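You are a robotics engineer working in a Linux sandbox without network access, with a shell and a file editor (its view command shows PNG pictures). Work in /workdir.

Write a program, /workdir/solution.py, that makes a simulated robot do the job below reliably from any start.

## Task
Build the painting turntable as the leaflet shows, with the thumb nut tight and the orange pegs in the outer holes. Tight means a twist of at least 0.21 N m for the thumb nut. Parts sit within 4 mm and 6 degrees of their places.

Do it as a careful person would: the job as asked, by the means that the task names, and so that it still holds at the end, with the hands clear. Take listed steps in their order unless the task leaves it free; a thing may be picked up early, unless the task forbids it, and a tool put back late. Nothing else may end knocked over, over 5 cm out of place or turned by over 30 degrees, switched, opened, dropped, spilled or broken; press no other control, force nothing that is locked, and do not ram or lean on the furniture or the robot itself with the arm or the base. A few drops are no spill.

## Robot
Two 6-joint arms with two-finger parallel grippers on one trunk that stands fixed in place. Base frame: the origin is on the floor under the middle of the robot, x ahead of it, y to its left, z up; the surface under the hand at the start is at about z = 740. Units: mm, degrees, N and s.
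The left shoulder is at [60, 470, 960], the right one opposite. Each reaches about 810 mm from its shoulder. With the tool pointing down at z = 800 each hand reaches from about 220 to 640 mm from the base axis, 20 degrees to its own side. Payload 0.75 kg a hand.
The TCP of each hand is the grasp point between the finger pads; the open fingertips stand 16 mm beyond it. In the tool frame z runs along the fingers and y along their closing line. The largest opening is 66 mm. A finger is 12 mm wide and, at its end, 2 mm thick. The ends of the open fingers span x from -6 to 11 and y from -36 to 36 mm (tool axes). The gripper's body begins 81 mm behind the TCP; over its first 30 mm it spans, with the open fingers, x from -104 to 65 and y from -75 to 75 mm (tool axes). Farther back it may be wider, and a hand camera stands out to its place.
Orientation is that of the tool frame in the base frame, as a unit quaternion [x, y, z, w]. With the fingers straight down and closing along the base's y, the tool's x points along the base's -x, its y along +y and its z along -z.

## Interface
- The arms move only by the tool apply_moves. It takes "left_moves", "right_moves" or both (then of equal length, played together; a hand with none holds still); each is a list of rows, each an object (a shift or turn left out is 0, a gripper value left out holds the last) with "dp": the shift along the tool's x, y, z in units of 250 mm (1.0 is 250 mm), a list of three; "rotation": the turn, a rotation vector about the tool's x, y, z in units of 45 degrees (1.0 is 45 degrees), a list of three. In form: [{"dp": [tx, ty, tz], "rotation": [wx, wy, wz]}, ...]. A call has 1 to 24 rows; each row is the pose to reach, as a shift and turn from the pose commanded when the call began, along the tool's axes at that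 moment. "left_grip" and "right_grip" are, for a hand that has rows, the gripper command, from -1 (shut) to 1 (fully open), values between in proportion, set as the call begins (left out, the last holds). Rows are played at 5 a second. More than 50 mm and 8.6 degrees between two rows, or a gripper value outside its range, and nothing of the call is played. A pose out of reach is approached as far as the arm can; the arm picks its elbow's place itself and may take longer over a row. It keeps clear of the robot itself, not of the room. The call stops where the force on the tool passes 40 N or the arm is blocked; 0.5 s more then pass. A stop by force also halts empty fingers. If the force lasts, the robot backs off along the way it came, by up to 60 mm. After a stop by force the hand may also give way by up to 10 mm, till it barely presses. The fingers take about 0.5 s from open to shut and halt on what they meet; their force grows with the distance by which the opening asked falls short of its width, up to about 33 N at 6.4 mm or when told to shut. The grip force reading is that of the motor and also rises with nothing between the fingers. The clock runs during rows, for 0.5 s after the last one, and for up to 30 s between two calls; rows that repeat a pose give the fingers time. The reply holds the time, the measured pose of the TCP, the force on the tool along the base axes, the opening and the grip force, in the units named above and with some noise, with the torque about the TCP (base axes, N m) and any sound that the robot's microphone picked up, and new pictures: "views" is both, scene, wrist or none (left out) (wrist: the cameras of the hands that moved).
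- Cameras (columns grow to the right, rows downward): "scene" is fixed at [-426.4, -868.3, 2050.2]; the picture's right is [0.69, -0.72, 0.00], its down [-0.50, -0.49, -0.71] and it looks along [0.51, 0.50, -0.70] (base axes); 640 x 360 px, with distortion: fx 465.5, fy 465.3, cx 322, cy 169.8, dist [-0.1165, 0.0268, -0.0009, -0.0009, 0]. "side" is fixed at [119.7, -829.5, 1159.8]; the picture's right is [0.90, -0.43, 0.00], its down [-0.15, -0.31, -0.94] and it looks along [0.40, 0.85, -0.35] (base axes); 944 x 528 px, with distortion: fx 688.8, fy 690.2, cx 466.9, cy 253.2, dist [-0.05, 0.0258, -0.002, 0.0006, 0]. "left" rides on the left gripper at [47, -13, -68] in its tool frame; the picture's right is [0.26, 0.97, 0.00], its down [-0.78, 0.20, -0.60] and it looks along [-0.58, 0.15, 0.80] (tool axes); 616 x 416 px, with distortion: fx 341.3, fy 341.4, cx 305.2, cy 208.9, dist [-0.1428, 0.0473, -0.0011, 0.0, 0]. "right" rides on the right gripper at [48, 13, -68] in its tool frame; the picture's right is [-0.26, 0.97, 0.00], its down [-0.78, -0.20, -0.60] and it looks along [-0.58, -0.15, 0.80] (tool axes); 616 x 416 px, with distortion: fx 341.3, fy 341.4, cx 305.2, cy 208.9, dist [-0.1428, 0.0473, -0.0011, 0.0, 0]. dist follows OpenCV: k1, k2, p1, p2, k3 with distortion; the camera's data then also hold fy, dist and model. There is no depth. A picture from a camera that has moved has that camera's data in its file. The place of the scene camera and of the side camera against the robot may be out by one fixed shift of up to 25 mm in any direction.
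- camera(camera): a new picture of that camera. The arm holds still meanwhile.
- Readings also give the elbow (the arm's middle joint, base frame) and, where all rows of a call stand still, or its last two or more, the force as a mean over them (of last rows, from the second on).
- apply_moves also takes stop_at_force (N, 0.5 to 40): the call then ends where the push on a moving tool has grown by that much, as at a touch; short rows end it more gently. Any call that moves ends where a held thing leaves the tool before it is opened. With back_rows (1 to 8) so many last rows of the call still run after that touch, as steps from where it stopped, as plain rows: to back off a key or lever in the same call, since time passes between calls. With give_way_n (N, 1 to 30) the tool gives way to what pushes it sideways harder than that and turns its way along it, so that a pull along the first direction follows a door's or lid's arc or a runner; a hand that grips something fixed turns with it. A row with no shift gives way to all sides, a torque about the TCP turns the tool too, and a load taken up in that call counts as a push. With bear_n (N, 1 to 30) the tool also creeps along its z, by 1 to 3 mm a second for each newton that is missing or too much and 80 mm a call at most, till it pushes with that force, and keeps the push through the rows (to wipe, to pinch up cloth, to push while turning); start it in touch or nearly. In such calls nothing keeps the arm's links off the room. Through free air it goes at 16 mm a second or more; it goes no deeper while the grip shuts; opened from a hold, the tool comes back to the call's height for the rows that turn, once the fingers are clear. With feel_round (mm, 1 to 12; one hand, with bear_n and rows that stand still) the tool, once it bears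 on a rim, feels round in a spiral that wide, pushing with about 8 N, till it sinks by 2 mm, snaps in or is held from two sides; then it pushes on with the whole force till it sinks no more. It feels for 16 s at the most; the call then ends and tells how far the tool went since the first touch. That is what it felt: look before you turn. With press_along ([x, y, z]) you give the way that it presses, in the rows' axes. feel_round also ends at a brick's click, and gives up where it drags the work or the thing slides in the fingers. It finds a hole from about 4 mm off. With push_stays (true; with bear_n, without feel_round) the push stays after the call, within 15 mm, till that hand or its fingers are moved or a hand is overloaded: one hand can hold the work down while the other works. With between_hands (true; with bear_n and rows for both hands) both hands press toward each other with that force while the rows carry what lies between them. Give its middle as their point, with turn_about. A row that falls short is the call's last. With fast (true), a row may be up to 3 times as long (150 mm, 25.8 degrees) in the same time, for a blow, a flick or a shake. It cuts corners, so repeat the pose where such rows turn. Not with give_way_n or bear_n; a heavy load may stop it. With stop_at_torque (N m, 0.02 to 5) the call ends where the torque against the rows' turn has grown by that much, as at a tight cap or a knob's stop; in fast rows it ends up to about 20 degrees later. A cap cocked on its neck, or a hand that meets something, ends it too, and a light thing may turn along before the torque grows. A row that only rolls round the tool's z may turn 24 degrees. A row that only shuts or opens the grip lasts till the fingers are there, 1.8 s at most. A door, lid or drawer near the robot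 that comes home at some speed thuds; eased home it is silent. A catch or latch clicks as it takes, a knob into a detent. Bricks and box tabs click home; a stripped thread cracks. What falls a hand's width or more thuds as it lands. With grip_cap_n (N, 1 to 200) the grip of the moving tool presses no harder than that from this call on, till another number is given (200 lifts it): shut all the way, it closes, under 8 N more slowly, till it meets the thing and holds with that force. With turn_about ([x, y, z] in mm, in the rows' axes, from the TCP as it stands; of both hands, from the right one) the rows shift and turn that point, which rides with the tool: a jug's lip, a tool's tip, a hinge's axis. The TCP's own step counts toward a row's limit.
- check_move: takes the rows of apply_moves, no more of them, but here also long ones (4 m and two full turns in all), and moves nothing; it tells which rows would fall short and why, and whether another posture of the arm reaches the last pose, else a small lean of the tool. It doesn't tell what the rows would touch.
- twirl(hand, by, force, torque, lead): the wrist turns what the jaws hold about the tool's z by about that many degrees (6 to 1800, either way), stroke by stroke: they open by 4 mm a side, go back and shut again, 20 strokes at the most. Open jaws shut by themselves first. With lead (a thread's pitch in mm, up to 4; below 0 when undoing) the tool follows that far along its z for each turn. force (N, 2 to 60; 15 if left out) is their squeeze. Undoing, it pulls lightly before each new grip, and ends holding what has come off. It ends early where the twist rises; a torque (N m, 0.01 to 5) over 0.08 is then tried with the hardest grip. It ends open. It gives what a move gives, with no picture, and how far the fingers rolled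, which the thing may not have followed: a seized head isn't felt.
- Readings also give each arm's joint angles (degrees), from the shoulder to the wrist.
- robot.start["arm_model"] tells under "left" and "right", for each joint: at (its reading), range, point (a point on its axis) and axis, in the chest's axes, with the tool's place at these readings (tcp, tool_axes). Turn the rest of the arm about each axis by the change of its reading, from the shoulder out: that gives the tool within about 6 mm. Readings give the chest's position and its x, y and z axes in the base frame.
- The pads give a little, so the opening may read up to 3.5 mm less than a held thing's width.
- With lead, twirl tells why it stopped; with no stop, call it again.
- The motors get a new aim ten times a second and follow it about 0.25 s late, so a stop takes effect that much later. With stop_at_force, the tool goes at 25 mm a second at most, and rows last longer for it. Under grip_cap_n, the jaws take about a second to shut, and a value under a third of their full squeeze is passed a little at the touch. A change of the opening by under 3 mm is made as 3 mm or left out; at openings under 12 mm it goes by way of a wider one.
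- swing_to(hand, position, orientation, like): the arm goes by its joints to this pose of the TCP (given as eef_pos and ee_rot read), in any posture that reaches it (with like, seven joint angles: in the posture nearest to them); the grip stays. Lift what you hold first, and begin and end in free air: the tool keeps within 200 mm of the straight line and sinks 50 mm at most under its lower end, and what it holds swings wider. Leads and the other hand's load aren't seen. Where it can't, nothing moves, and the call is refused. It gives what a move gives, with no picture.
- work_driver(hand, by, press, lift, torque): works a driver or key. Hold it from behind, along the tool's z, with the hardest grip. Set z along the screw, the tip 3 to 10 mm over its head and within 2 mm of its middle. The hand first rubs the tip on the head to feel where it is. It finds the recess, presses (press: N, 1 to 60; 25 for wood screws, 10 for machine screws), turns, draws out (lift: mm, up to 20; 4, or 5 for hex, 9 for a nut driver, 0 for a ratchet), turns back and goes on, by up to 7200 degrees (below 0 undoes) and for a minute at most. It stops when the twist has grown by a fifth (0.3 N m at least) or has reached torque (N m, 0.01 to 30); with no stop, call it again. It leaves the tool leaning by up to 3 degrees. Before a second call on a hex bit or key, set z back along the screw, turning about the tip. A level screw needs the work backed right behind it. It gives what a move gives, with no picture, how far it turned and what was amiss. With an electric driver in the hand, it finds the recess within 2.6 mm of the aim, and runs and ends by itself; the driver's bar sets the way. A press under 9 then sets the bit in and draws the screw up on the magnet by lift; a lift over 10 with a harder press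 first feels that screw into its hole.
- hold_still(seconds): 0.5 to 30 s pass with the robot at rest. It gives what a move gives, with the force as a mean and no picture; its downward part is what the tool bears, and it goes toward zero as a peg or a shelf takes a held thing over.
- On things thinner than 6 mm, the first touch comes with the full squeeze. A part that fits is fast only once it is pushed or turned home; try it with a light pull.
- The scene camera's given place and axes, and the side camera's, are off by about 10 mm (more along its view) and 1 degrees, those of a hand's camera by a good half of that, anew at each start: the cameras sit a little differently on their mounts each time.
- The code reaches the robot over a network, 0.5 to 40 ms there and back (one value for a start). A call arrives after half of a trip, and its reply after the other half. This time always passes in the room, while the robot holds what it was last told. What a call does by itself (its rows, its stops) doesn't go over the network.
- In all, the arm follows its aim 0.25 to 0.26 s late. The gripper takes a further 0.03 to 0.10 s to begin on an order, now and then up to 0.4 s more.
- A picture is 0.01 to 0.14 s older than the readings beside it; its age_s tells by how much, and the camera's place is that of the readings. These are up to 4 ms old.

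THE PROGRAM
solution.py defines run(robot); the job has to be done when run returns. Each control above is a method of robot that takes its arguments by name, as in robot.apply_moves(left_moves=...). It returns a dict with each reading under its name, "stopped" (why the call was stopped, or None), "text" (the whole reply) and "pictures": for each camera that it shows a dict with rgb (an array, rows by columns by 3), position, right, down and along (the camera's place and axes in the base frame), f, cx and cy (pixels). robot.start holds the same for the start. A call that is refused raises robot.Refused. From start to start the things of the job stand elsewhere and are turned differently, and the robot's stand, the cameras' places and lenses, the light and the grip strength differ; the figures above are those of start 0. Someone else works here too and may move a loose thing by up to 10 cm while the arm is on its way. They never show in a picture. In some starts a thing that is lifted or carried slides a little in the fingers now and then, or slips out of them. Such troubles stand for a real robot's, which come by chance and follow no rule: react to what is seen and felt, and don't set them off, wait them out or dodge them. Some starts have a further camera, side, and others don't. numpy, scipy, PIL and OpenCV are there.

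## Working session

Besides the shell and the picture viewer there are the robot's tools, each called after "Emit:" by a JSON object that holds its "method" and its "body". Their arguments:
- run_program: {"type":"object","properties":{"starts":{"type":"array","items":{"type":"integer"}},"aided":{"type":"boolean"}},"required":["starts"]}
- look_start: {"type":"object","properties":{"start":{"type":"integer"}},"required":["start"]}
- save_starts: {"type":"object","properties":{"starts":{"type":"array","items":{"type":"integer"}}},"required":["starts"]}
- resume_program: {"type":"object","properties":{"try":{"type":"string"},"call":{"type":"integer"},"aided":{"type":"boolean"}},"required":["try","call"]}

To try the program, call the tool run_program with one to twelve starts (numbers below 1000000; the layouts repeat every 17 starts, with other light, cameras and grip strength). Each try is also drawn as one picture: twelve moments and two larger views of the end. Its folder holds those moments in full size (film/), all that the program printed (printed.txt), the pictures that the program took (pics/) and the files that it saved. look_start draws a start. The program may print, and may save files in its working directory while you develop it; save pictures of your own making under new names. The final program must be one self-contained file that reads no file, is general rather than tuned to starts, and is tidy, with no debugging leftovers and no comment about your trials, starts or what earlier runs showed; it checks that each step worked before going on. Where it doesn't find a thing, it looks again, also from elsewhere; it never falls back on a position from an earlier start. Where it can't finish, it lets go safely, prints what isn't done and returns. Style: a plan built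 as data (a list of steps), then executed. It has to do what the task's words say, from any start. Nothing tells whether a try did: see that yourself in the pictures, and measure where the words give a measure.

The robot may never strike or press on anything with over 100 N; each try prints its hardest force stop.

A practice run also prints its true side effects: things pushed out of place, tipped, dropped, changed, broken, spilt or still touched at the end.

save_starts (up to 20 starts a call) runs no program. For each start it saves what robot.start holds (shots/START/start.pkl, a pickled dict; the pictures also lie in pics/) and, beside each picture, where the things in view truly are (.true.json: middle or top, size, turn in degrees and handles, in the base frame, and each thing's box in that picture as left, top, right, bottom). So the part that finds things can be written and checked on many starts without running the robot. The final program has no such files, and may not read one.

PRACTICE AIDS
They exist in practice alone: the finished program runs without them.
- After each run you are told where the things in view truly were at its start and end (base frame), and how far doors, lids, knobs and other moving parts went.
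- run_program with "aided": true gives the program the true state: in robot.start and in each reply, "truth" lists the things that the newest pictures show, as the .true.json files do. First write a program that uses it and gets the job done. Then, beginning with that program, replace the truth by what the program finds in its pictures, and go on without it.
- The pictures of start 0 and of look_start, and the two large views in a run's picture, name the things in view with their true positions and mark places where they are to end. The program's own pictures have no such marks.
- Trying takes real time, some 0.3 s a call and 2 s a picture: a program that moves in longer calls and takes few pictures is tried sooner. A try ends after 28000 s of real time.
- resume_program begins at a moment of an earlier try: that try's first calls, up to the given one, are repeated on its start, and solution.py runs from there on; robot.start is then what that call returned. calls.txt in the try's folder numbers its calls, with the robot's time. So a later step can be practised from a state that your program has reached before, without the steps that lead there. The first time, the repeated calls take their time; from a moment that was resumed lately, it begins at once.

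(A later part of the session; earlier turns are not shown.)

```bash
cd /workdir && cat dev/hooks.py dev/runner.py dev/sum.py tmp/ed.py; python3 dev/sum.py '053_*'
```

```text
import os as _os, time as _time
np.set_printoptions(suppress=True,precision=2,linewidth=200)
LOG=[None]; CALLS=[0]; SHOTS=[0]
def _fmt(x):
    if isinstance(x,Fit): return '[%s m%.2f s%.2f t%.2f]'%(_fmt(x.pose),x.match,x.seen,x.tint)
    if isinstance(x,np.ndarray) and x.shape==(4,4): return '(%.1f %.1f %.1f y%.1f l%.1f)'%(*at(x),yaw_of(x),lean_of(x))
    if isinstance(x,(float,np.floating)): return '%.2f'%x
    return str(x)
def note(*a):
    if LOG[0]: LOG[0].write('%4d '%CALLS[0]+' '.join(map(_fmt,a))+'\n'); LOG[0].flush()
def trace(arm,pose,learn,force):
    e=arm.miss(pose); r=pose[:3,:3]@step_of(inv(pose)@arm.pose)[3:]
    note('      .',arm.side[0],'z%.1f'%at(pose)[2],'e',e.round(1),'r',r.round(1),'dq',(arm.joints-arm.goal).round(2),'tr',(arm.command-arm.joints).round(1),'F',arm.force.round(0),'' if learn else 'hold',np.array(force).round(0) if np.any(force) else '')
def snap(name,p,items,others=None):
    if not LOG[0]: return
    im=cv2.resize((255*(p.rgb[...,::-1]/255.)**.7).astype('u1'),None,fx=2,fy=2,interpolation=cv2.INTER_CUBIC)
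    for (shape,pose),col in zip(items,[(0,0,255),(255,255,0),(255,0,255)]*5):
        si=Sight(p,shape,pose,NO_SOLIDS if others is None else others)
        for u in p.project(put(pose,si.edges[:,:3])):
            u=u*2+.5; cv2.circle(im,(int(u[0]*16),int(u[1]*16)),20,col,-1,cv2.LINE_AA,4)
    cv2.putText(im,'%d %s'%(CALLS[0],name),(5,25),0,.9,(0,255,255),2)
    _os.makedirs('snaps',exist_ok=True); cv2.imwrite('snaps/%04d_%s.jpg'%(CALLS[0],name.replace(' ','_')),im)
    import copy,pickle as _pk
    q=copy.copy(p); q.arm=copy.copy(p.arm); q.arm.robot=None; q.arm.reply=None; q.arm.load=None
    _pk.dump((q,[(sh.name,po) for sh,po in items],others),open('snaps/%04d_%s.pkl'%(CALLS[0],name.replace(' ','_')),'wb'))
import os
os.environ.setdefault('OMP_NUM_THREADS','1'); os.environ.setdefault('OPENBLAS_NUM_THREADS','1')
import sys,pickle,time,json,traceback,io
import sol
from sol import *
cv2.setNumThreads(1)
class Proxy:
    def __init__(s,robot): s.r=robot; s.start=robot.start; s.Refused=robot.Refused
    def __getattr__(s,name):
        f=getattr(s.r,name)
        def g(**k):
            sol.CALLS[0]+=1; r=f(**k)
            t=r.get('text','')
            for l in t.splitlines():
                if any(w in l.lower() for w in ('sound','heard','stopped','reach','slid','left the')): note('!!',l[:200])
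            return r
        return g
SHARED={'shape:'+s.name:s for s in list(KINDS)+[BASE,LEAFLET,RACK,STAND,hand_shape(22)]}
class P(pickle.Pickler):
    def persistent_id(s,o):
        if isinstance(o,Proxy): return 'robot'
        if isinstance(o,Shape) and o.name!='hand': return 'shape:'+o.name
def load(f,robot):
    class U(pickle.Unpickler):
        def persistent_load(s,i): return robot if i=='robot' else SHARED[i]
    return U(open(f,'rb')).load()
def save(b,f):
    for a in b.arms.values(): a.reply={k:v for k,v in a.reply.items() if k!='pictures'}
    P(open(f,'wb')).dump(b)
def run(robot):
    cfg=json.load(open('/workdir/dev/cfg.json')); robot=Proxy(robot); sol.LOG[0]=open('log.txt','w'); t0=time.time()
    first=0
    if cfg.get('state'):
        b=load(cfg['state'],robot); first,sol.CALLS[0]=map(int,os.path.basename(cfg['state'])[:-4].split('_')[1:])
        first=cfg.get('first',first)
        for a in b.arms.values(): a.__dict__.setdefault('station',None); a.__dict__.setdefault('free_height',740)
        for t in cfg.get('do',[]): exec(t,dict(vars(sol),b=b))
    else: b=Builder(robot)
    if cfg.get('script'):
        exec(open(cfg['script']).read(),dict(vars(sol),b=b,robot=robot,save=save)); return
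    sol.TRIES=cfg.get('tries',sol.TRIES)
    for i in range(first,min(len(PLAN),cfg.get('last',99))):
        note('=== step',i,PLAN[i][0],'wall %.0f cpu %.0f'%(time.time()-t0,time.process_time()))
        try:
            if not b.carry_out(PLAN[i]): print('failed in step',i); b.stand_clear(); return
        except Exception: note(traceback.format_exc()); print('crashed in step',i,traceback.format_exc()[-400:]); return
        save(b,'state_%d_%d.pkl'%(i+1,sol.CALLS[0]))
    if not cfg.get('last'): b.stand_clear()
    print('done wall %.0f cpu %.0f calls %d'%(time.time()-t0,time.process_time(),sol.CALLS[0]))
import sys,re,glob
for d in sorted(sum((glob.glob('/workdir/runs/'+a) for a in sys.argv[1:]),[])):
    L=open(d+'/log.txt').read().splitlines(); print('##',d.split('/')[-1]); step=None; S={}
    for l in L:
        m=re.match(r'\s*(\d+) === step (\d+) (.*) wall',l)
        if m: step=m[2]+' '+m[3]; S[step]=dict(c=int(m[1]),ev=[]); continue
        if step is None: continue
        ev=S[step]['ev']
        m=re.search(r'entered to (\S+) of (\S+)',l)
        if m: ev.append('e%.0f'%(float(m[1])-float(m[2])))
        m=re.search(r'lowered to (\S+)',l)
        if m: ev.append('L%.1f'%float(m[1]))
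        m=re.search(r'peg in\?.*peg \[(.*)\]',l)
        if m: ev.append('P%.0f'%float(m[1].split()[2]))
        m=re.search(r'nut pulled (\S+)',l)
        if m: ev.append('N'+m[1])
        m=re.search(r'travel (\w+) \d+ (\S+) (\S+)',l)
        if m and float(m[2])<-1: ev.append('T%s%s/%s'%(m[1][0],m[2],m[3]))
        if 'TROUBLE' in l: ev.append('TROUBLE(%s)'%l.split('Traceback')[0][-40:])
        if ' !! ' in l: ev.append('!!'+l.split('!!')[1][:70])
        if ' rake ' in l: ev.append('RAKE')
        if 'stroke' in l and '  stroke' in l: S[step]['st']=S[step].get('st',0)+1; S[step]['last']=l[-150:]
        if ' grasp ' in l: ev.append('g')
    for k,v in S.items():
        ev=v['ev']; plain=re.fullmatch(r'g? ?(e\S+ L\S+( P\S+)?|N\S+)?',' '.join(ev))
        if not plain: print('  ',k,'@%d'%v['c'],' '.join(ev))
        if 'st' in v: print('  ',k,v['st'],v['last'])
A,B,C,D,E,F,G,H,I=['/workdir/src/'+n+'.py' for n in 'a_geometry b_arm c_shapes d_picture e_calibration f_finding g_handling h_building i_fitting'.split()]
J='/workdir/src/j_plan.py'
def sub(p,a,b,n=1):
    s=open(p).read(); assert s.count(a)>=1,(p,a); assert n==0 or s.count(a)==1,('many',p,a); open(p,'w').write(s.replace(a,b))
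def cut(p,a,z,new):
    s=open(p).read(); i=s.index(a); j=s.index(z,i+1) if z else len(s); open(p,'w').write(s[:i]+new+s[j:])
## 053_start37
   8 fit the upper cross arm @258 g e-1 e-8 L-0.3
   10 start the thumb nut @310 g g N0.30
   11 tighten the thumb nut 12  814   stroke 25.00 -0.04 [0.21 0.23 0.3  0.37] 31.00 [-0.1  1.   3.1]
   22 fit post 4 @1151 g g e-8 L0.6
   25 fit panel 3 @1322 g e-7 L61.4 e-9 L0.3
## 053_start38
   10 start the thumb nut @324 g g N0.22
   11 tighten the thumb nut 12  539   stroke 30.00 0.05 [0.12 0.15 0.22 0.31 0.28] 31.00 [-0.8  0.6  5.6]
   19 fit post 1 @741 g e-1 e-0 e-1 e-8 L0.0
   22 fit post 4 @899 g e-2 e1 e-8 L0.4
   24 fit panel 2 @1020 g e-4 e-10 L-0.2
## 053_start43
   10 start the thumb nut @330 g g N0.48
   11 tighten the thumb nut 12  543   stroke 25.00 0.05 [0.13 0.23 0.28 0.36] 30.40 [1.2 0.  2.4]
   25 fit panel 3 @1025 g e-7 L62.3 e-9 L0.3
## 053_start44
   6 fit the hub @202 g g e-8 L-0.6
   10 start the thumb nut @346 g g N0.10
   11 tighten the thumb nut 13  573   stroke 25.00 0.09 [0.12 0.16 0.27 0.35] 30.40 [1.1 0.3 0.7]
   14 fit peg 1 @587 g TROUBLE(peg 1 the peg was not where it had been ) g e-11 L-5.9 P-2
## 053_start47
   5 fit the bearing @166 g TROUBLE(g the bearing was not where it had been ) g e-9 L-0.7
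   10 start the thumb nut @354 g g N0.50
   11 tighten the thumb nut 12  571   stroke 103.00 0.06 [0.01 0.02 0.08 0.08 0.16 0.21 0.25 0.32] 30.60 [ 1.  -1.   3.3]
   16 fit peg 3 @671 g g e-8 L-4.1 P-1
   22 fit post 4 @932 g g e-9 L-0.6
   24 fit panel 2 @1051 g TROUBLE(l 2 the panel was not where it had been ) g TROUBLE(l 2 the panel was not where it had been ) g e-7 L-0.1
## 053_start49
   7 fit the lower cross arm @242 g e-2 e-8 L0.1
   8 fit the upper cross arm @287 g e-1 e-8 L-0.1
   10 start the thumb nut @341 g g N2.41
   11 tighten the thumb nut 12  554   stroke 49.00 0.09 [0.05 0.24 0.33] 30.00 [0.2 0.2 0.7]
   22 fit post 4 @888 g g e-9 L-0.5
## 053_start50
   7 fit the lower cross arm @221 RAKE RAKE RAKE g e-1 e-7 L0.6
   10 start the thumb nut @406 g g N0.61
   11 tighten the thumb nut 12  622   stroke 25.00 0.02 [0.14 0.2  0.27 0.35] 30.20 [-0.1  0.4  2.7]
   23 fit panel 1 @993 g e-6 L61.0 e-7 L0.1
## 053_start58
   5 fit the bearing @170 g !! stopped in row 5 (right hand): the held thing left the tool; the comm TROUBLE(t the bearing the right arm was stopped ) g e-7 L-0.5
   10 start the thumb nut @363 g g N1.24
   11 tighten the thumb nut 12  576   stroke 25.00 0.05 [0.14 0.17 0.25 0.31] 30.80 [-0.5 -0.1 -1.6]
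   22 fit post 4 @916 g g e-9 L-0.5
```

```bash
cd /workdir && cat dev/lg.sh; W=200 dev/lg.sh 053_start38 | grep -n "fit post" | head; W=200 dev/lg.sh 053_start37 | grep "stroke" 
```

```text
#!/bin/bash
# usage: lg.sh rundir [from-step] [to-step]
grep -v '      \. \|travel\| lag \|^  File\|^    [a-z~^]\|^$\|  base \| drag ' /workdir/runs/$1/log.txt | sed -n "/step ${2:-[0-9]*} /,/step ${3:-99} /p" | cut -c1-${W:-190}
259: 741 === step 19 fit post 1 wall 1523 cpu 223
295: 814 === step 20 fit post 2 wall 1649 cpu 241
313: 857 === step 21 fit post 3 wall 1725 cpu 254
331: 899 === step 22 fit post 4 wall 1795 cpu 263
 372   stroke 180.00 0.07 [-0.1  -0.12 -0.14 -0.11 -0.08 -0.15] 30.10 [-0.5  0.4  1.8]
 415   stroke 180.00 -0.04 [0.16 0.18 0.15 0.17 0.16 0.15 0.13 0.15 0.14 0.15 0.17 0.14 0.15 0.12 0.16 0.13 0.13 0.15 0.16 0.13 0.12 0.13 0.15 0.18 0.15 0.12 0.14 0.13 0.11 0.13 0.14 0.14 0.12 0.15 0.
 458   stroke 180.00 -0.04 [0.13 0.12 0.15 0.15 0.12 0.13 0.14 0.17 0.14 0.14 0.12 0.17 0.13 0.13 0.15 0.15 0.1  0.15 0.12 0.12 0.13 0.11 0.12 0.13 0.11 0.12 0.13 0.12 0.12 0.09 0.12 0.16 0.14 0.1  0.
 501   stroke 180.00 -0.04 [0.14 0.1  0.12 0.11 0.16 0.16 0.1  0.11 0.11 0.1  0.12 0.11 0.13 0.11 0.12 0.11 0.13 0.11 0.12 0.1  0.17 0.12 0.11 0.16 0.14 0.17 0.13 0.16 0.14 0.18 0.13 0.12 0.16 0.11 0.
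 544   stroke 180.00 -0.04 [0.13 0.12 0.11 0.14 0.14 0.11 0.13 0.15 0.13 0.09 0.09 0.16 0.17 0.12 0.13 0.15 0.12 0.17 0.15 0.14 0.13 0.15 0.17 0.1  0.15 0.14 0.13 0.11 0.13 0.11 0.17 0.17 0.11 0.12 0.
 587   stroke 180.00 -0.04 [0.17 0.17 0.15 0.15 0.11 0.17 0.12 0.17 0.12 0.15 0.14 0.1  0.12 0.12 0.17 0.14 0.17 0.13 0.11 0.13 0.15 0.09 0.13 0.14 0.17 0.1  0.13 0.15 0.17 0.12 0.18 0.16 0.12 0.16 0.
 630   stroke 180.00 -0.04 [0.09 0.08 0.15 0.14 0.07 0.16 0.13 0.14 0.13 0.1  0.13 0.14 0.13 0.11 0.16 0.08 0.15 0.14 0.15 0.11 0.14 0.16 0.16 0.15 0.13 0.14 0.14 0.13 0.14 0.15 0.16 0.12 0.15 0.16 0.
 673   stroke 180.00 -0.04 [0.1  0.13 0.09 0.11 0.15 0.13 0.08 0.17 0.15 0.15 0.11 0.13 0.12 0.1  0.1  0.15 0.13 0.1  0.1  0.15 0.12 0.12 0.14 0.15 0.14 0.16 0.13 0.11 0.11 0.14 0.14 0.12 0.11 0.12 0.
 716   stroke 180.00 -0.04 [0.16 0.1  0.15 0.12 0.11 0.15 0.13 0.15 0.1  0.11 0.12 0.16 0.1  0.09 0.12 0.13 0.09 0.13 0.11 0.1  0.12 0.11 0.13 0.1  0.17 0.14 0.13 0.13 0.12 0.11 0.13 0.18 0.13 0.11 0.
 759   stroke 180.00 -0.04 [0.15 0.14 0.09 0.14 0.16 0.12 0.12 0.1  0.15 0.09 0.09 0.12 0.1  0.11 0.09 0.14 0.11 0.14 0.09 0.12 0.16 0.09 0.1  0.11 0.13 0.11 0.13 0.18 0.17 0.16 0.15 0.16 0.13 0.14 0.
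 802   stroke 180.00 -0.04 [0.15 0.17 0.17 0.12 0.19 0.11 0.17 0.09 0.15 0.12 0.13 0.15 0.13 0.09 0.1  0.15 0.15 0.16 0.15 0.16 0.17 0.13 0.14 0.16 0.13 0.16 0.17 0.16 0.17 0.14 0.15 0.12 0.14 0.16 0.
 814   stroke 25.00 -0.04 [0.21 0.23 0.3  0.37] 31.00 [-0.1  1.   3.1]
```

```bash
cd /workdir && grep -n "" runs/053_start37/log.txt | sed -n '/step 11 /,/step 12 /p' | cut -c1-220 | head -32; for s in 38 44 50; do grep "  stroke" runs/053_start$s/log.txt | cut -c1-170; done; cat tmp/nut1.py
```

```text
502: 362 === step 11 tighten the thumb nut wall 675 cpu 118
503: 363   travel right 1 2.10 11.90
504: 364   lag right [-2.6 -4.6 -5.7]
505: 365       . r z838.9 e [0.9 1.7 2.7] r [ 0.5 -0.1 -0.2] dq [-0.05 -0.17 -0.21  0.16 -0.11  0.08] tr [-0.4  1.7 -2.7  1.8  2.2 -1.3] F [0. 0. 1.]  
506: 368       . roll 34 -0.12 30.20 -91.04 [-1.5 -2.7  5.5] [318.3, 85.5, 818.9] [-0.7, 0.8, 1.0]
507: 369       . roll 34 -0.14 30.20 -56.94 [-1.9 -3.9  6.5] [318.3, 85.5, 818.9] [-1.7, 1.0, 0.5]
508: 370       . roll 34 -0.11 30.20 -22.85 [-2.8 -5.2  7.4] [318.3, 85.5, 818.9] [-1.2, 0.7, 2.3]
509: 371       . roll 34 -0.08 30.10 10.82 [ 0.1 -0.7  7.2] [318.3, 85.5, 819.0] [-0.9, 1.9, 1.6]
510: 372       . roll 34.00 -0.15 30.10 45.18 [-4.4 -7.7  4.3] [318.2, 85.5, 819.0] [-1.5, 0.5, 2.2]
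511: 372   stroke 180.00 0.07 [-0.1  -0.12 -0.14 -0.11 -0.08 -0.15] 30.10 [-0.5  0.4  1.8]
512: 375       . r z847.5 e [-0.4 -0.9 -3. ] r [-0.4  0.2 -0.1] dq [-0.01  0.34 -0.04 -0.01  0.11  0.09] tr [-0.4 -0.1 -3.2  1.9  2.2 -1.3] F [-0.  1. -3.] hold 
513: 376       . r z861.5 e [-0.9 -1.3 -3.7] r [-0.5  0.3 -0.1] dq [-0.    0.36  0.05  0.02  0.16  0.05] tr [-0.4 -0.2 -3.3  1.8  2.2 -1.3] F [ 1.  2. -3.]  
514: 377   travel right 1 1.80 9.60
515: 378   lag right [-2.7 -5.1 -7. ]
516: 379       . r z838.9 e [2.3 1.2 3.7] r [ 0.3 -0.2  0.2] dq [-0.12 -0.1  -0.54 -0.06  0.27 -0.27] tr [ 0.2  0.6  0.8  0.1 -0.4  0.4] F [0. 1. 2.]  
517: 382       . roll 5 0.18 30.10 -121.04 [-1. -3.  8.] [318.3, 85.5, 818.9] [-0.9, 0.2, 1.1]
518: 383       . roll 5 0.15 30.10 -115.74 [-2.7 -4.5  6.7] [318.3, 85.5, 818.9] [-1.2, 1.4, 1.3]
519: 384       . roll 5 0.17 30.10 -110.79 [-0.9 -5.3  4.6] [318.3, 85.5, 818.9] [-1.2, 0.4, 1.7]
520: 385       . roll 5 0.16 30.10 -105.75 [-1.7 -5.9  5.4] [318.3, 85.5, 818.9] [-0.3, 1.4, 1.7]
521: 386       . roll 5 0.15 30.10 -100.65 [-0.6 -0.8  9.9] [318.3, 85.5, 818.9] [-1.5, -0.7, 1.1]
522: 387       . roll 5 0.13 30.10 -95.53 [-1.  -1.4 10.5] [318.3, 85.6, 818.9] [-1.0, 0.6, 1.6]
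523: 388       . roll 5 0.15 30.10 -90.61 [-0.2 -1.8 11.4] [318.2, 85.6, 818.8] [-0.9, 0.2, 1.0]
524: 389       . roll 5 0.14 30.10 -85.64 [-0.5 -0.6 11.3] [318.2, 85.6, 818.8] [-1.4, 0.4, 0.8]
525: 390       . roll 5 0.15 30.10 -80.78 [-0.6 -2.4 11.8] [318.2, 85.6, 818.8] [-1.4, 0.5, 1.7]
526: 391       . roll 5 0.17 30.10 -75.79 [-2.1 -4.4  8.7] [318.1, 85.6, 818.8] [-1.7, 1.4, 1.7]
527: 392       . roll 5 0.14 30.10 -70.67 [-4.3 -7.5  6.9] [318.1, 85.6, 818.8] [-0.9, 1.4, 1.8]
528: 393       . roll 5 0.15 30.10 -65.65 [-4.4 -7.5  7.6] [318.1, 85.6, 818.8] [-1.0, 1.4, 1.2]
529: 394       . roll 5 0.12 30.10 -60.38 [-4.1 -7.5  7.6] [318.1, 85.6, 818.8] [-2.3, 1.8, 1.1]
530: 395       . roll 5 0.16 30.10 -55.66 [-4.7 -7.4  7.8] [318.1, 85.6, 818.8] [-1.0, 1.5, 1.7]
531: 396       . roll 5 0.13 30.10 -50.49 [-3.7 -8.1  7.1] [318.1, 85.6, 818.8] [-1.7, 1.1, 1.7]
532: 397       . roll 5 0.13 30.10 -45.55 [-3.2 -7.3  6.8] [318.1, 85.6, 818.8] [-1.1, 2.3, 1.0]
533: 398       . roll 5 0.15 30.10 -40.71 [ -4.8 -10.5   4.6] [318.1, 85.6, 818.8] [-1.1, 1.0, 1.5]
 386   stroke 180.00 0.07 [ 0.   -0.01 -0.01 -0.03 -0.04  0.  ] 30.10 [ 0.  -0.   1.9]
 400   stroke 180.00 0.06 [-0.02  0.    0.01  0.01  0.04 -0.02] 30.10 [-0.6 -0.9  0. ]
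 414   stroke 180.00 0.06 [0.04 0.04 0.01 0.   0.05 0.03] 30.10 [-0.5  0.5  6.5]
 428   stroke 180.00 0.07 [-0.06 -0.01  0.01 -0.04 -0.03 -0.04] 30.10 [-0.5 -0.3  1.9]
 442   stroke 180.00 0.06 [-0.03 -0.04 -0.03 -0.04 -0.01 -0.02] 30.10 [-0.4 -0.3 -0.1]
 456   stroke 180.00 0.06 [-0.01 -0.01 -0.02  0.01 -0.   -0.02] 30.10 [0.2 0.  5.2]
 470   stroke 180.00 0.06 [-0.   -0.01 -0.    0.01 -0.   -0.  ] 30.40 [-0.1 -0.2 -1.7]
 484   stroke 180.00 0.05 [ 0.01  0.02  0.02 -0.01 -0.   -0.01] 30.40 [-0.5 -0.3  2.1]
 498   stroke 180.00 0.05 [-0.01 -0.01 -0.   -0.02 -0.   -0.01] 30.40 [-0.8 -1.1 -1.6]
 512   stroke 180.00 0.05 [0.03 0.04 0.05 0.01 0.03 0.04] 30.10 [-1.   0.5  6. ]
 526   stroke 180.00 0.05 [ 0.02  0.03 -0.01 -0.01 -0.01  0.03] 30.10 [-2.2 -0.2  2.1]
 539   stroke 30.00 0.05 [0.12 0.15 0.22 0.31 0.28] 31.00 [-0.8  0.6  5.6]
 407   stroke 180.00 0.07 [ 0.01  0.03  0.06  0.05 -0.01  0.04] 29.90 [-0.6  0.1  4.4]
 421   stroke 180.00 0.10 [-0.   -0.    0.    0.01 -0.01 -0.01] 29.90 [-0.1  0.4  8.3]
 435   stroke 180.00 0.09 [-0.03 -0.01  0.01  0.02  0.01 -0.01] 30.00 [0.1 0.2 2.6]
 449   stroke 180.00 0.09 [ 0.01  0.02 -0.01 -0.01 -0.    0.01] 30.00 [-0.5  0.3  7.3]
 463   stroke 180.00 0.09 [-0.03  0.01 -0.02  0.02  0.01 -0.02] 30.10 [0.5 0.1 3.7]
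 477   stroke 180.00 0.09 [-0.   -0.    0.02  0.01  0.01 -0.01] 30.00 [-0.7  0.6  8.6]
 491   stroke 180.00 0.09 [-0.03 -0.01 -0.01 -0.02 -0.04 -0.03] 30.10 [ 0.4 -0.   3.3]
 505   stroke 180.00 0.09 [-0.02 -0.01 -0.    0.01  0.   -0.03] 30.00 [-1.2  0.2  7.4]
 519   stroke 180.00 0.09 [-0.01 -0.05 -0.02 -0.05 -0.07 -0.04] 30.20 [-0.2  0.2  1.9]
 533   stroke 180.00 0.09 [ 0.    0.02 -0.    0.04 -0.02  0.  ] 30.40 [ 0.5  0.1 -0.9]
 547   stroke 180.00 0.09 [ 0.04 -0.01  0.06  0.03  0.01  0.01] 30.00 [-1.6  0.7  4.8]
 561   stroke 180.00 0.09 [-0.02 -0.02 -0.03 -0.    0.    0.07] 30.40 [-0.8  0.3  3.9]
 573   stroke 25.00 0.09 [0.12 0.16 0.27 0.35] 30.40 [1.1 0.3 0.7]
 470   stroke 180.00 0.07 [-0.02 -0.06 -0.04 -0.06 -0.03 -0.06] 29.90 [0.2 0.4 2. ]
 484   stroke 180.00 0.03 [ 0.02 -0.02 -0.03  0.01  0.01 -0.03] 29.90 [-0.   0.1  0.5]
 498   stroke 180.00 0.03 [-0.03 -0.   -0.   -0.02  0.   -0.01] 29.90 [0.1 0.3 1.5]
 512   stroke 180.00 0.03 [ 0.01  0.02 -0.02 -0.    0.01 -0.01] 30.20 [0.  0.1 1.7]
 526   stroke 180.00 0.03 [ 0.01 -0.01  0.01 -0.02 -0.03 -0.02] 30.20 [-0.7 -0.2  2.5]
 540   stroke 180.00 0.03 [ 0.01 -0.01 -0.03 -0.01 -0.01  0.01] 30.20 [-0.2 -0.1  1.2]
 554   stroke 180.00 0.02 [ 0.03 -0.   -0.01  0.01 -0.    0.01] 30.20 [0.4 0.3 0.9]
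 568   stroke 180.00 0.02 [ 0.01 -0.01  0.    0.   -0.01  0.01] 30.20 [0.3 0.2 0. ]
 582   stroke 180.00 0.03 [ 0.01 -0.01 -0.01 -0.04  0.01 -0.  ] 30.20 [-0.  -0.3  0.7]
 596   stroke 180.00 0.02 [ 0.   -0.02 -0.03  0.01  0.02 -0.  ] 30.20 [-0.1  0.3  0.9]
 610   stroke 180.00 0.02 [-0.01  0.04  0.01 -0.01  0.03  0.08] 30.20 [0.  0.9 1.7]
 622   stroke 25.00 0.02 [0.14 0.2  0.27 0.35] 30.20 [-0.1  0.4  2.7]
arm, nut = b.use('right'), b.bench.fitted(NUT)[0]
tool = b.stroke_start(arm, [nut.pose @ same @ hold_at(shift(-TIP[0], 0, 8), 0) for same in NUTS.alike])
arm.grip(44); b.travel(arm, lifted(tool, 22)); arm.peck(tool, 8, learn=0.5); arm.grip(0)
for i in range(24):
    t=arm.roll(4)
    print(i,'q6 %.1f twist %.2f ft %.2f width %.1f left'%(arm.joints[5],t,arm.reply['right_ft_torque'][2],arm.width),arm.reply['left_eef_pos'],arm.reply['left_ft_torque'],[ (k,v) for k,v in arm.reply.items() if 'sound' in k or 'heard' in k])
    if t>1.0: break
print(arm.reply['text'])
```

```bash
cd /workdir && cp -r src tmp/src_v6 && W=230 dev/lg.sh 053_start38 19 23 | grep -v "grasp\|  see \|shut"
```

```text
 741 === step 19 fit post 1 wall 1523 cpu 223
 745   work [(324.3 18.6 767.1 y-2.3 l0.0) m0.83 s0.77 t1.00] was (324.2 18.0 767.1 y-2.3 l0.0)
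 745   cross [(324.6 18.1 775.6 y87.8 l0.3) m0.77 s0.87 t1.00] spin 0.03
 758   load post [(450.0 338.5 777.7 y89.6 l1.5) m0.90 s0.72 t1.00] change [-1.03  0.32  0.23  0.34 -0.86  0.2 ] or 0.90 [-0.7  0.3 -0.2  0.3 -0.8  0.2] width 19.50
 763   watch (267.2 -126.4 906.0 y-146.7 l145.1) 26.38 22
 765   host right base [(324.9 18.5 767.4 y-2.2 l0.0) m0.88 s0.25 t1.00] change [ 0.61 -0.01  0.2   0.01  0.04  0.05]
 765   host left base [(320.3 14.6 767.1 y-2.3 l0.0) m0.00 s0.00 t0.00] change [-4. -4.  0.  0.  0. -0.]
 765   load post [(420.1 -82.8 779.1 y-92.6 l1.3) m0.63 s0.86 t1.00] change [-0.3   0.08  0.49 -0.26 -0.02  0.09] or 0.64 [ 1.  -0.1 -1.  -0.6  0.9 -0.2] width 19.50
 769   above [[-0.4, -0.2, 22.4]]
 772   load post [(421.1 -87.3 766.2 y-92.2 l0.5) m0.62 s0.82 t0.99] change [-0.29 -0.01  0.18  0.12  1.1  -0.01] or 0.72 [ 1.2 -0.3 -1.5 -0.3  1.8 -0.4] width 19.50
 772   entered to 15.11 of 16.00 (2.0 0.9 15.1 y0.1 l0.5) [-0.01  0.6   5.96]
 776   host right base [(325.5 18.2 767.2 y-2.3 l0.0) m0.90 s0.25 t1.00] change [ 1.   -0.49 -0.03  0.01  0.04 -0.08]
 776   host left base [(320.3 14.6 767.1 y-2.3 l0.0) m0.00 s0.00 t0.00] change [-4. -4.  0.  0.  0. -0.]
 776   load post [(419.1 -85.1 781.3 y-91.9 l1.2) m0.63 s0.87 t0.96] change [ 0.39 -0.13 -0.53 -0.26  0.19 -0.22] or 0.63 [ 1.3 -0.3 -1.6 -0.6  1.7 -0.5] width 19.50
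 779   above [[0.1, -0.2, 23.1]]
 782   load post [(421.4 -86.9 766.6 y-91.8 l0.1) m0.63 s0.82 t0.99] change [-0.09  0.03  0.08 -0.01  0.62 -0.02] or 0.78 [ 2.  -0.2 -2.2 -0.4  2.  -0.3] width 19.50
 782   entered to 15.95 of 16.00 (-2.7 1.7 15.9 y0.9 l1.3) [-0.03  0.52  6.83]
 786   host right base [(325.2 18.2 767.2 y-2.3 l0.0) m0.91 s0.25 t1.00] change [ 0.83 -0.43  0.09 -0.04  0.02 -0.01]
 786   host left base [(320.3 14.6 767.1 y-2.3 l0.0) m0.00 s0.00 t0.00] change [-4. -4.  0.  0.  0. -0.]
 786   load post [(419.0 -80.5 780.4 y-91.2 l1.4) m0.80 s0.80 t1.00] change [ 0.19 -0.06 -0.4  -0.18 -0.31 -0.16] or 0.80 [ 0.2 -0.1 -0.4 -0.2 -0.3 -0.2] width 19.50
 788   above [[0.5, -0.1, 21.8]]
 791   load post [(422.3 -87.8 765.8 y-91.5 l0.5) m0.54 s0.77 t0.69] change [-0.52  0.04  0.55  0.04  0.87 -0.33] or 0.47 [-2.6  0.1  7.1  0.2  9.8 -0.3] width 19.50
 791   entered to 14.65 of 16.00 (1.4 2.0 14.6 y0.7 l0.5) [0.51 0.02 7.55]
 795   host right base [(325.2 18.2 767.2 y-2.3 l0.0) m0.88 s0.24 t1.00] change [ 0.76 -0.5   0.07 -0.02  0.02 -0.06]
 795   host left base [(320.3 14.6 767.1 y-2.3 l0.0) m0.00 s0.00 t0.00] change [-4. -4.  0.  0.  0. -0.]
 795   load post [(420.1 -84.7 780.5 y-91.6 l2.0) m0.77 s0.83 t1.00] change [ 0.22 -0.   -0.11 -0.24  0.95  0.12] or 0.81 [ 0.8 -0.  -0.8 -0.2  0.1  0.2] width 19.50
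 799   above [[-0.2, -0.0, 21.7]]
 802   load post [(421.5 -84.5 759.3 y-92.0 l0.3) m0.76 s0.73 t0.99] change [ 0.44  0.02 -0.35 -0.07 -0.31  0.07] or 0.76 [ 0.4  0.  -0.4 -0.1 -0.3  0.1] width 19.50
 802   entered to 8.13 of 16.00 (0.3 0.4 8.1 y0.3 l0.3) [ 0.62 -0.85  1.56]
 808   load post [(421.1 -85.2 751.1 y-91.7 l0.7) m0.84 s0.71 t0.99] change [-0.3  -0.02  0.32  0.2   1.04 -0.2 ] or 0.84 [-0.3 -0.   0.3  0.2  1.1 -0.2] width 19.50
 808   lowered to 0.01 aim -6.87 (1.0 0.0 0.0 y0.5 l0.7) [-4.86  6.3   6.39]
 814 fitted post [(421.3 -88.1 750.4 y-2.1 l0.5) m0.99 s0.58 t1.00] off [ 1.2 -2.8 -0.8 -0.3 -0.4  0.1]
 814 === step 20 fit post 2 wall 1649 cpu 241
 818   work [(324.2 18.2 766.8 y-2.1 l0.0) m0.91 s0.85 t1.00] was (324.3 18.6 767.1 y-2.3 l0.0)
 818   cross [(324.5 17.9 775.4 y88.0 l0.4) m0.76 s0.88 t1.00] spin -0.02
 831   load post [(476.8 396.0 777.5 y10.8 l0.4) m0.85 s0.81 t0.40] change [-0.32 -0.02  0.8  -0.43 -0.63  0.31] or 0.86 [-0.9  0.1  1.7 -0.3  1.1  0.2] width 19.50
 836   watch (305.0 -233.4 871.1 y-39.0 l132.2) 52.12 13
 838   host right base [(323.9 18.8 767.6 y-2.2 l0.1) m0.88 s0.48 t1.00] change [-0.54  0.8   0.55  0.03  0.1  -0.12]
 838   host left base [(324.4 18.2 766.9 y-2.2 l0.1) m0.97 s0.51 t1.00] change [ 0.07  0.15 -0.28  0.07  0.02 -0.07]
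 838   load post [(225.9 -72.0 780.0 y-1.9 l2.0) m0.83 s0.81 t0.00] change [-0.11  0.14  0.24 -0.3   0.38 -0.14] or 0.83 [-0.1  0.1  0.2 -0.3  0.4 -0.1] width 19.50
 842   above [[-0.2, -0.4, 22.1]]
 845   load post [(220.8 -77.0 757.5 y-2.2 l0.1) m0.80 s0.69 t0.00] change [-0.13  0.07  0.13 -0.12  0.07 -0.08] or 0.80 [-0.1  0.1  0.1 -0.1  0.1 -0.1] width 19.50
 845   entered to 6.69 of 16.00 (0.1 1.0 6.7 y0.0 l0.0) [-0.44  0.33  0.93]
 851   load post [(220.9 -78.2 750.5 y-2.3 l0.4) m0.79 s0.67 t0.00] change [ 0.32 -0.03 -0.48 -0.38  0.83  0.25] or 0.47 [-2.8 -0.1 -2.9 -0.4  4.2  0. ] width 19.50
 851   lowered to -0.33 aim -8.31 (0.3 -0.3 -0.3 y-0.1 l0.4) [-1.69  1.02 13.56]
 857 fitted post [(220.4 -78.4 750.5 y-2.6 l0.4) m0.84 s0.85 t0.00] off [-0.2 -0.4 -0.6 -0.2  0.3 -0.5]
 857 === step 21 fit post 3 wall 1725 cpu 254
 861   work [(324.6 18.1 766.7 y-2.1 l0.0) m0.94 s0.89 t1.00] was (324.2 18.2 767.1 y-2.1 l0.0)
 861   cross [(324.6 17.9 775.7 y88.0 l0.3) m0.75 s0.87 t1.00] spin 0.05
 874   load post [(548.4 428.9 775.0 y53.0 l0.4) m0.73 s0.77 t0.08] change [-0.73  0.21 -0.53 -0.26  0.09  0.11] or 0.74 [-0.6  0.2 -0.6 -0.3  0.   0.1] width 19.50
 878   watch (289.7 38.2 905.9 y-131.4 l144.9) 14.68 2
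 880   host right base [(324.6 18.6 767.3 y-2.2 l0.0) m0.96 s0.20 t1.00] change [ 0.12  0.44  0.26  0.03 -0.01 -0.08]
 880   host left base [(324.7 18.0 766.3 y-2.2 l0.1) m0.95 s0.39 t1.00] change [ 0.28 -0.14 -0.49  0.05 -0.14 -0.07]
 880   load post [(430.3 119.6 787.7 y-2.2 l1.1) m0.88 s0.75 t0.51] change [ 0.64 -0.27 -0.82  0.29 -0.27 -0.01] or 0.88 [ 0.6 -0.3 -0.8  0.3 -0.3 -0. ] width 19.50
 884   above [[0.1, -0.3, 22.6]]
 887   load post [(428.2 114.1 758.1 y-2.4 l0.2) m0.91 s0.64 t0.50] change [-0.18  0.05  0.2   0.   -0.12  0.01] or 0.91 [-0.2  0.1  0.2  0.  -0.1  0. ] width 19.50
 887   entered to 7.42 of 16.00 (-0.2 -0.1 7.4 y-0.3 l0.1) [ 0.62 -0.86  1.63]
 893   load post [(428.7 113.7 750.0 y-2.0 l0.6) m0.88 s0.63 t0.56] change [-0.01 -0.03 -0.15  0.79  0.48 -0.03] or 0.88 [-0.  -0.  -0.2  0.8  0.5 -0. ] width 19.50
 893   lowered to -0.61 aim -7.58 (0.2 -0.5 -0.6 y0.2 l0.6) [-2.34  1.08 14.37]
 899 fitted post [(428.1 114.0 749.5 y-1.6 l0.3) m0.89 s0.86 t0.63] off [-0.1 -0.3 -1.6  0.2  0.2  0.5]
 899 === step 22 fit post 4 wall 1795 cpu 263
 904   work [(324.5 17.9 766.2 y-2.1 l0.0) m0.96 s0.91 t1.00] was (324.6 18.1 767.1 y-2.1 l0.0)
 904   cross [(324.5 17.8 775.3 y88.0 l0.4) m0.76 s0.87 t1.00] spin -0.07
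 917   load post [(703.3 334.5 770.9 y20.6 l0.4) m0.62 s0.72 t0.25] change [-0.21 -0.11 -0.34  0.44 -0.44 -0.23] or 0.55 [ 1.8 -0.1  2.6  0.2 -7.1 -0.7] width 19.50
 923   watch (92.2 45.7 906.2 y-131.3 l144.4) 35.60 6
 925   host right base [(324.7 19.0 767.1 y-2.2 l0.1) m0.61 s0.57 t1.00] change [ 0.48  1.33  0.24  0.14  0.03 -0.11]
 925   host left base [(323.5 13.8 767.1 y-2.2 l0.0) m1.00 s0.04 t1.00] change [-0.87 -4.   -0.02 -0.01  0.   -0.05]
 925   load post [(230.7 128.4 784.3 y178.0 l1.8) m0.51 s0.93 t0.74] change [ 0.31  0.02 -0.1   0.16 -0.66  0.06] or 0.55 [ 1.6 -0.1 -2.5 -0.1  5.4 -0.8] width 19.50
 929   above [[-0.3, -0.2, 22.2]]
 932   load post [(227.8 116.8 765.3 y178.0 l0.3) m0.50 s0.87 t0.56] change [-0.01  0.02  0.16  0.12  0.12  0.19] or 0.57 [-0.9 -0.  -1.7  0.1  0.1  0.2] width 19.50
 932   entered to 14.17 of 16.00 (-0.5 0.7 14.2 y0.2 l0.3) [ 0.51  2.04 13.4 ]
 936   host right base [(324.9 17.8 767.0 y-2.3 l0.1) m0.57 s0.57 t1.00] change [ 0.74  0.17  0.07  0.03  0.08 -0.18]
 936   host left base [(323.6 14.8 767.1 y-2.1 l0.0) m1.00 s0.04 t1.00] change [-0.77 -3.01 -0.03 -0.01  0.   -0.04]
 936   load post [(227.0 118.3 786.6 y178.2 l1.1) m0.45 s0.91 t0.72] change [ 0.77 -0.14 -0.96 -0.13 -0.26 -0.38] or 0.65 [ 2.  -0.2 -4.5 -0.4  2.4 -0.9] width 19.50
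 938   above [[0.1, 0.1, 22.3]]
 941   load post [(226.3 118.2 768.1 y179.0 l1.2) m0.62 s0.90 t0.79] change [-0.25 -0.02 -0.16  0.04 -0.71 -0.52] or 0.63 [-0.3  0.   0.   0.  -0.5 -0.6] width 19.50
 941   entered to 17.00 of 16.00 (0.5 0.9 17.0 y1.2 l1.2) [ 0.99  2.53 18.71]
 945   host right base [(325.3 19.0 767.4 y-2.2 l0.1) m0.65 s0.57 t1.00] change [ 1.06  1.31  0.41  0.12 -0.06 -0.13]
 945   host left base [(323.2 13.9 767.0 y-2.1 l0.0) m0.83 s0.03 t1.00] change [-1.19 -4.03 -0.1  -0.    0.   -0.02]
 945   load post [(221.8 119.2 786.5 y179.2 l1.8) m0.75 s0.92 t0.97] change [-1.9   0.12  1.81 -0.04 -0.73 -0.07] or 0.77 [-2.   0.2  2.  -0.  -0.5 -0.2] width 19.50
 949   above [[-0.3, -0.0, 21.8]]
 952   load post [(229.0 122.3 758.9 y178.2 l0.8) m0.66 s0.80 t0.85] change [-0.12 -0.03 -0.1  -0.02 -0.66  0.31] or 0.66 [-0.1  0.3  1.4  0.5  2.5 -0.2] width 19.50
 952   entered to 7.80 of 16.00 (-0.6 -1.9 7.8 y0.3 l0.8) [0.8  0.16 1.76]
 958   load post [(229.2 122.1 751.5 y178.4 l0.5) m0.62 s0.78 t0.83] change [-0.25 -0.03  0.23  0.22 -0.05  0.13] or 0.68 [-0.6  0.4  1.6  0.5  2.2 -0.3] width 19.50
 958   lowered to 0.39 aim -7.20 (-0.9 -1.7 0.4 y0.5 l0.5) [ 0.09  4.77 16.86]
 964 fitted post [(228.3 122.5 751.4 y-2.0 l0.4) m0.99 s0.60 t1.00] off [ 0.1  0.9  0.2  0.4 -0.   0.1]
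 964 === step 23 fit panel 1 wall 1921 cpu 283
```

```bash
cd /workdir && ls runs/053_start38/snaps | grep "^07[67]\|^09[23]" | grep jpg; cat dev/mont.py; cat dev/off.py; grep -h "host left base" runs/053_start*/log.txt | awk '{for(i=1;i<=NF;i++) if($i ~ /^s0/) print $i}' | sort | uniq -c | head -20
```

```text
0765_host_base.jpg
0765_load_post.jpg
0772_load_post.jpg
0776_host_base.jpg
0776_load_post.jpg
0925_host_base.jpg
0925_load_post.jpg
0932_load_post.jpg
0936_host_base.jpg
0936_load_post.jpg
import sys,cv2,numpy as np,os
def mont(files,out,cols=3,scale=1.0,rot=False,crop=None):
    ims=[]
    for f in files:
        i=cv2.imread(f) if isinstance(f,str) else f.copy()
        if crop: i=i[crop[1]:crop[3],crop[0]:crop[2]].copy()
        if rot: i=i[::-1,::-1].copy()
        i=cv2.resize(i,None,fx=scale,fy=scale,interpolation=cv2.INTER_CUBIC if scale>=1 else cv2.INTER_AREA)
        if isinstance(f,str): cv2.putText(i,os.path.basename(f)[:-4],(5,18),0,.6,(0,255,255),1)
        ims.append(i)
    H=max(i.shape[0] for i in ims);W=max(i.shape[1] for i in ims)
    ims=[cv2.copyMakeBorder(i,0,H-i.shape[0],0,W-i.shape[1],0) for i in ims]
    cols=min(cols,len(ims))
    while len(ims)%cols: ims.append(ims[0]*0)
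    cv2.imwrite(out,np.vstack([np.hstack(ims[k:k+cols]) for k in range(0,len(ims),cols)]))
if __name__=='__main__':
    mont(sys.argv[4:],sys.argv[1],int(sys.argv[2]),float(sys.argv[3]))
import os
os.environ.setdefault('OMP_NUM_THREADS','1'); os.environ.setdefault('OPENBLAS_NUM_THREADS','1')
import sys; sys.path.insert(0,'/workdir/dev')
from dbg import *
import runner,sol
sol.LOG[0]=None
def state(f): return runner.load(f,None)
def snapload(f):
    p,items,others=pickle.load(open(f,'rb')); return p,[(SHAPES[n],po) for n,po in items],others
def rect(p,pose,half=(20,20),s=15,grid=5,g=.5):
    xs=(np.arange(2*half[0]*s)+.5)/s-half[0]; ys=half[1]-(np.arange(2*half[1]*s)+.5)/s
    pts=np.dstack(np.meshgrid(xs,ys,[0.])); u=p.project(put(pose,pts)).astype('f4')
    im=cv2.remap(bgr(p,g),u[...,0],u[...,1],cv2.INTER_CUBIC)
    for x in np.arange(-200,200,grid):
        for y in np.arange(-200,200,grid):
            c=(int((x+half[0])*s),int((half[1]-y)*s))
            cv2.circle(im,c,2 if (x or y) else 4,(0,255,255) if (x%10 or y%10) else (255,0,255),-1)
    return im
      9 s0.00
      1 s0.01
      4 s0.02
      3 s0.03
      4 s0.04
      2 s0.06
      4 s0.07
      2 s0.08
      1 s0.09
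      3 s0.10
      3 s0.11
      2 s0.12
      2 s0.14
      3 s0.18
      2 s0.19
      4 s0.20
      9 s0.21
     17 s0.22
      9 s0.23
      9 s0.24
```

```bash
cd /workdir && for s in 37 38 43 44 47 49 50 58; do echo "## $s"; W=200 dev/lg.sh 053_start$s 19 23 | grep "=== step\|host left\|entered" | sed 's/wall.*//; s/\[(.*) m/m/' | awk '/step/{printf "\n%s:", $7} /host/{printf " %s%s(%s %s)", $5,$6,$9,$10} /entered/{printf " e%s",$4}'; echo; done
```

```text
## 37

1: m0.00s0.00([-4. -4.) e8.70
2: m0.95s0.56([ 0.37) e7.69
3: m0.79s0.30([-1.29 -1.54) e7.60
4: m0.93s0.21([-0.04 0.56) e8.18
1:
## 38

1: m0.00s0.00([-4. -4.) e15.11 m0.00s0.00([-4. -4.) e15.95 m0.00s0.00([-4. -4.) e14.65 m0.00s0.00([-4. -4.) e8.13
2: m0.97s0.51([ 0.07) e6.69
3: m0.95s0.39([ 0.28) e7.42
4: m1.00s0.04([-0.87 -4.) e14.17 m1.00s0.04([-0.77 -3.01) e17.00 m0.83s0.03([-1.19 -4.03) e7.80
1:
## 43

1: m0.00s0.00([-4. -4.) e8.46
2: m0.95s0.47([ 0.03) e6.85
3: m0.89s0.28([ 0.15) e7.13
4: m0.90s0.25([ 1.25) e7.90
1:
## 44

1: m0.00s0.00([-4. -4.) e7.83
2: m0.94s0.33([-0.05 -0.07) e7.54
3: m0.96s0.08([ 0.6) e7.08
4: m0.94s0.20([ 0.04) e9.02
1:
## 47

1: m0.00s0.00([-4. -4.) e7.73
2: m0.93s0.50([ 0.15) e8.08
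3: m1.00s0.08([ 0.41) e9.23
4: m0.95s0.21([ 0.16) e7.31
1:
## 49

1: m1.00s0.02([-0.07 -1.17) e7.39
2: m0.98s0.35([ 0.05) e7.79
3: m0.86s0.21([-0.22 -0.94) e7.25
4: m0.99s0.14([ 0.48) e7.25
1:
## 50

1: m0.00s0.00([-4. -4.) e8.53
2: m0.97s0.65([ 0.08) e9.34
3: m0.98s0.23([-0.12 1.32) e8.11
4: m0.92s0.22([-0.49 -0.05) e7.11
1:
## 58

1: m1.00s0.03([-0.08 -0.95) e7.88
2: m0.97s0.50([-0.16 0.03) e7.84
3: m0.94s0.30([-0.14 0.28) e7.98
4: m0.96s0.29([ 0.07) e7.32
1:
```

```bash
cd /workdir/runs/053_start38/snaps && python3 /workdir/dev/mont.py /workdir/tmp/m.png 2 0.55 0765_host_base.jpg 0765_load_post.jpg 0925_host_base.jpg 0925_load_post.jpg
```

```text
(no output)
```

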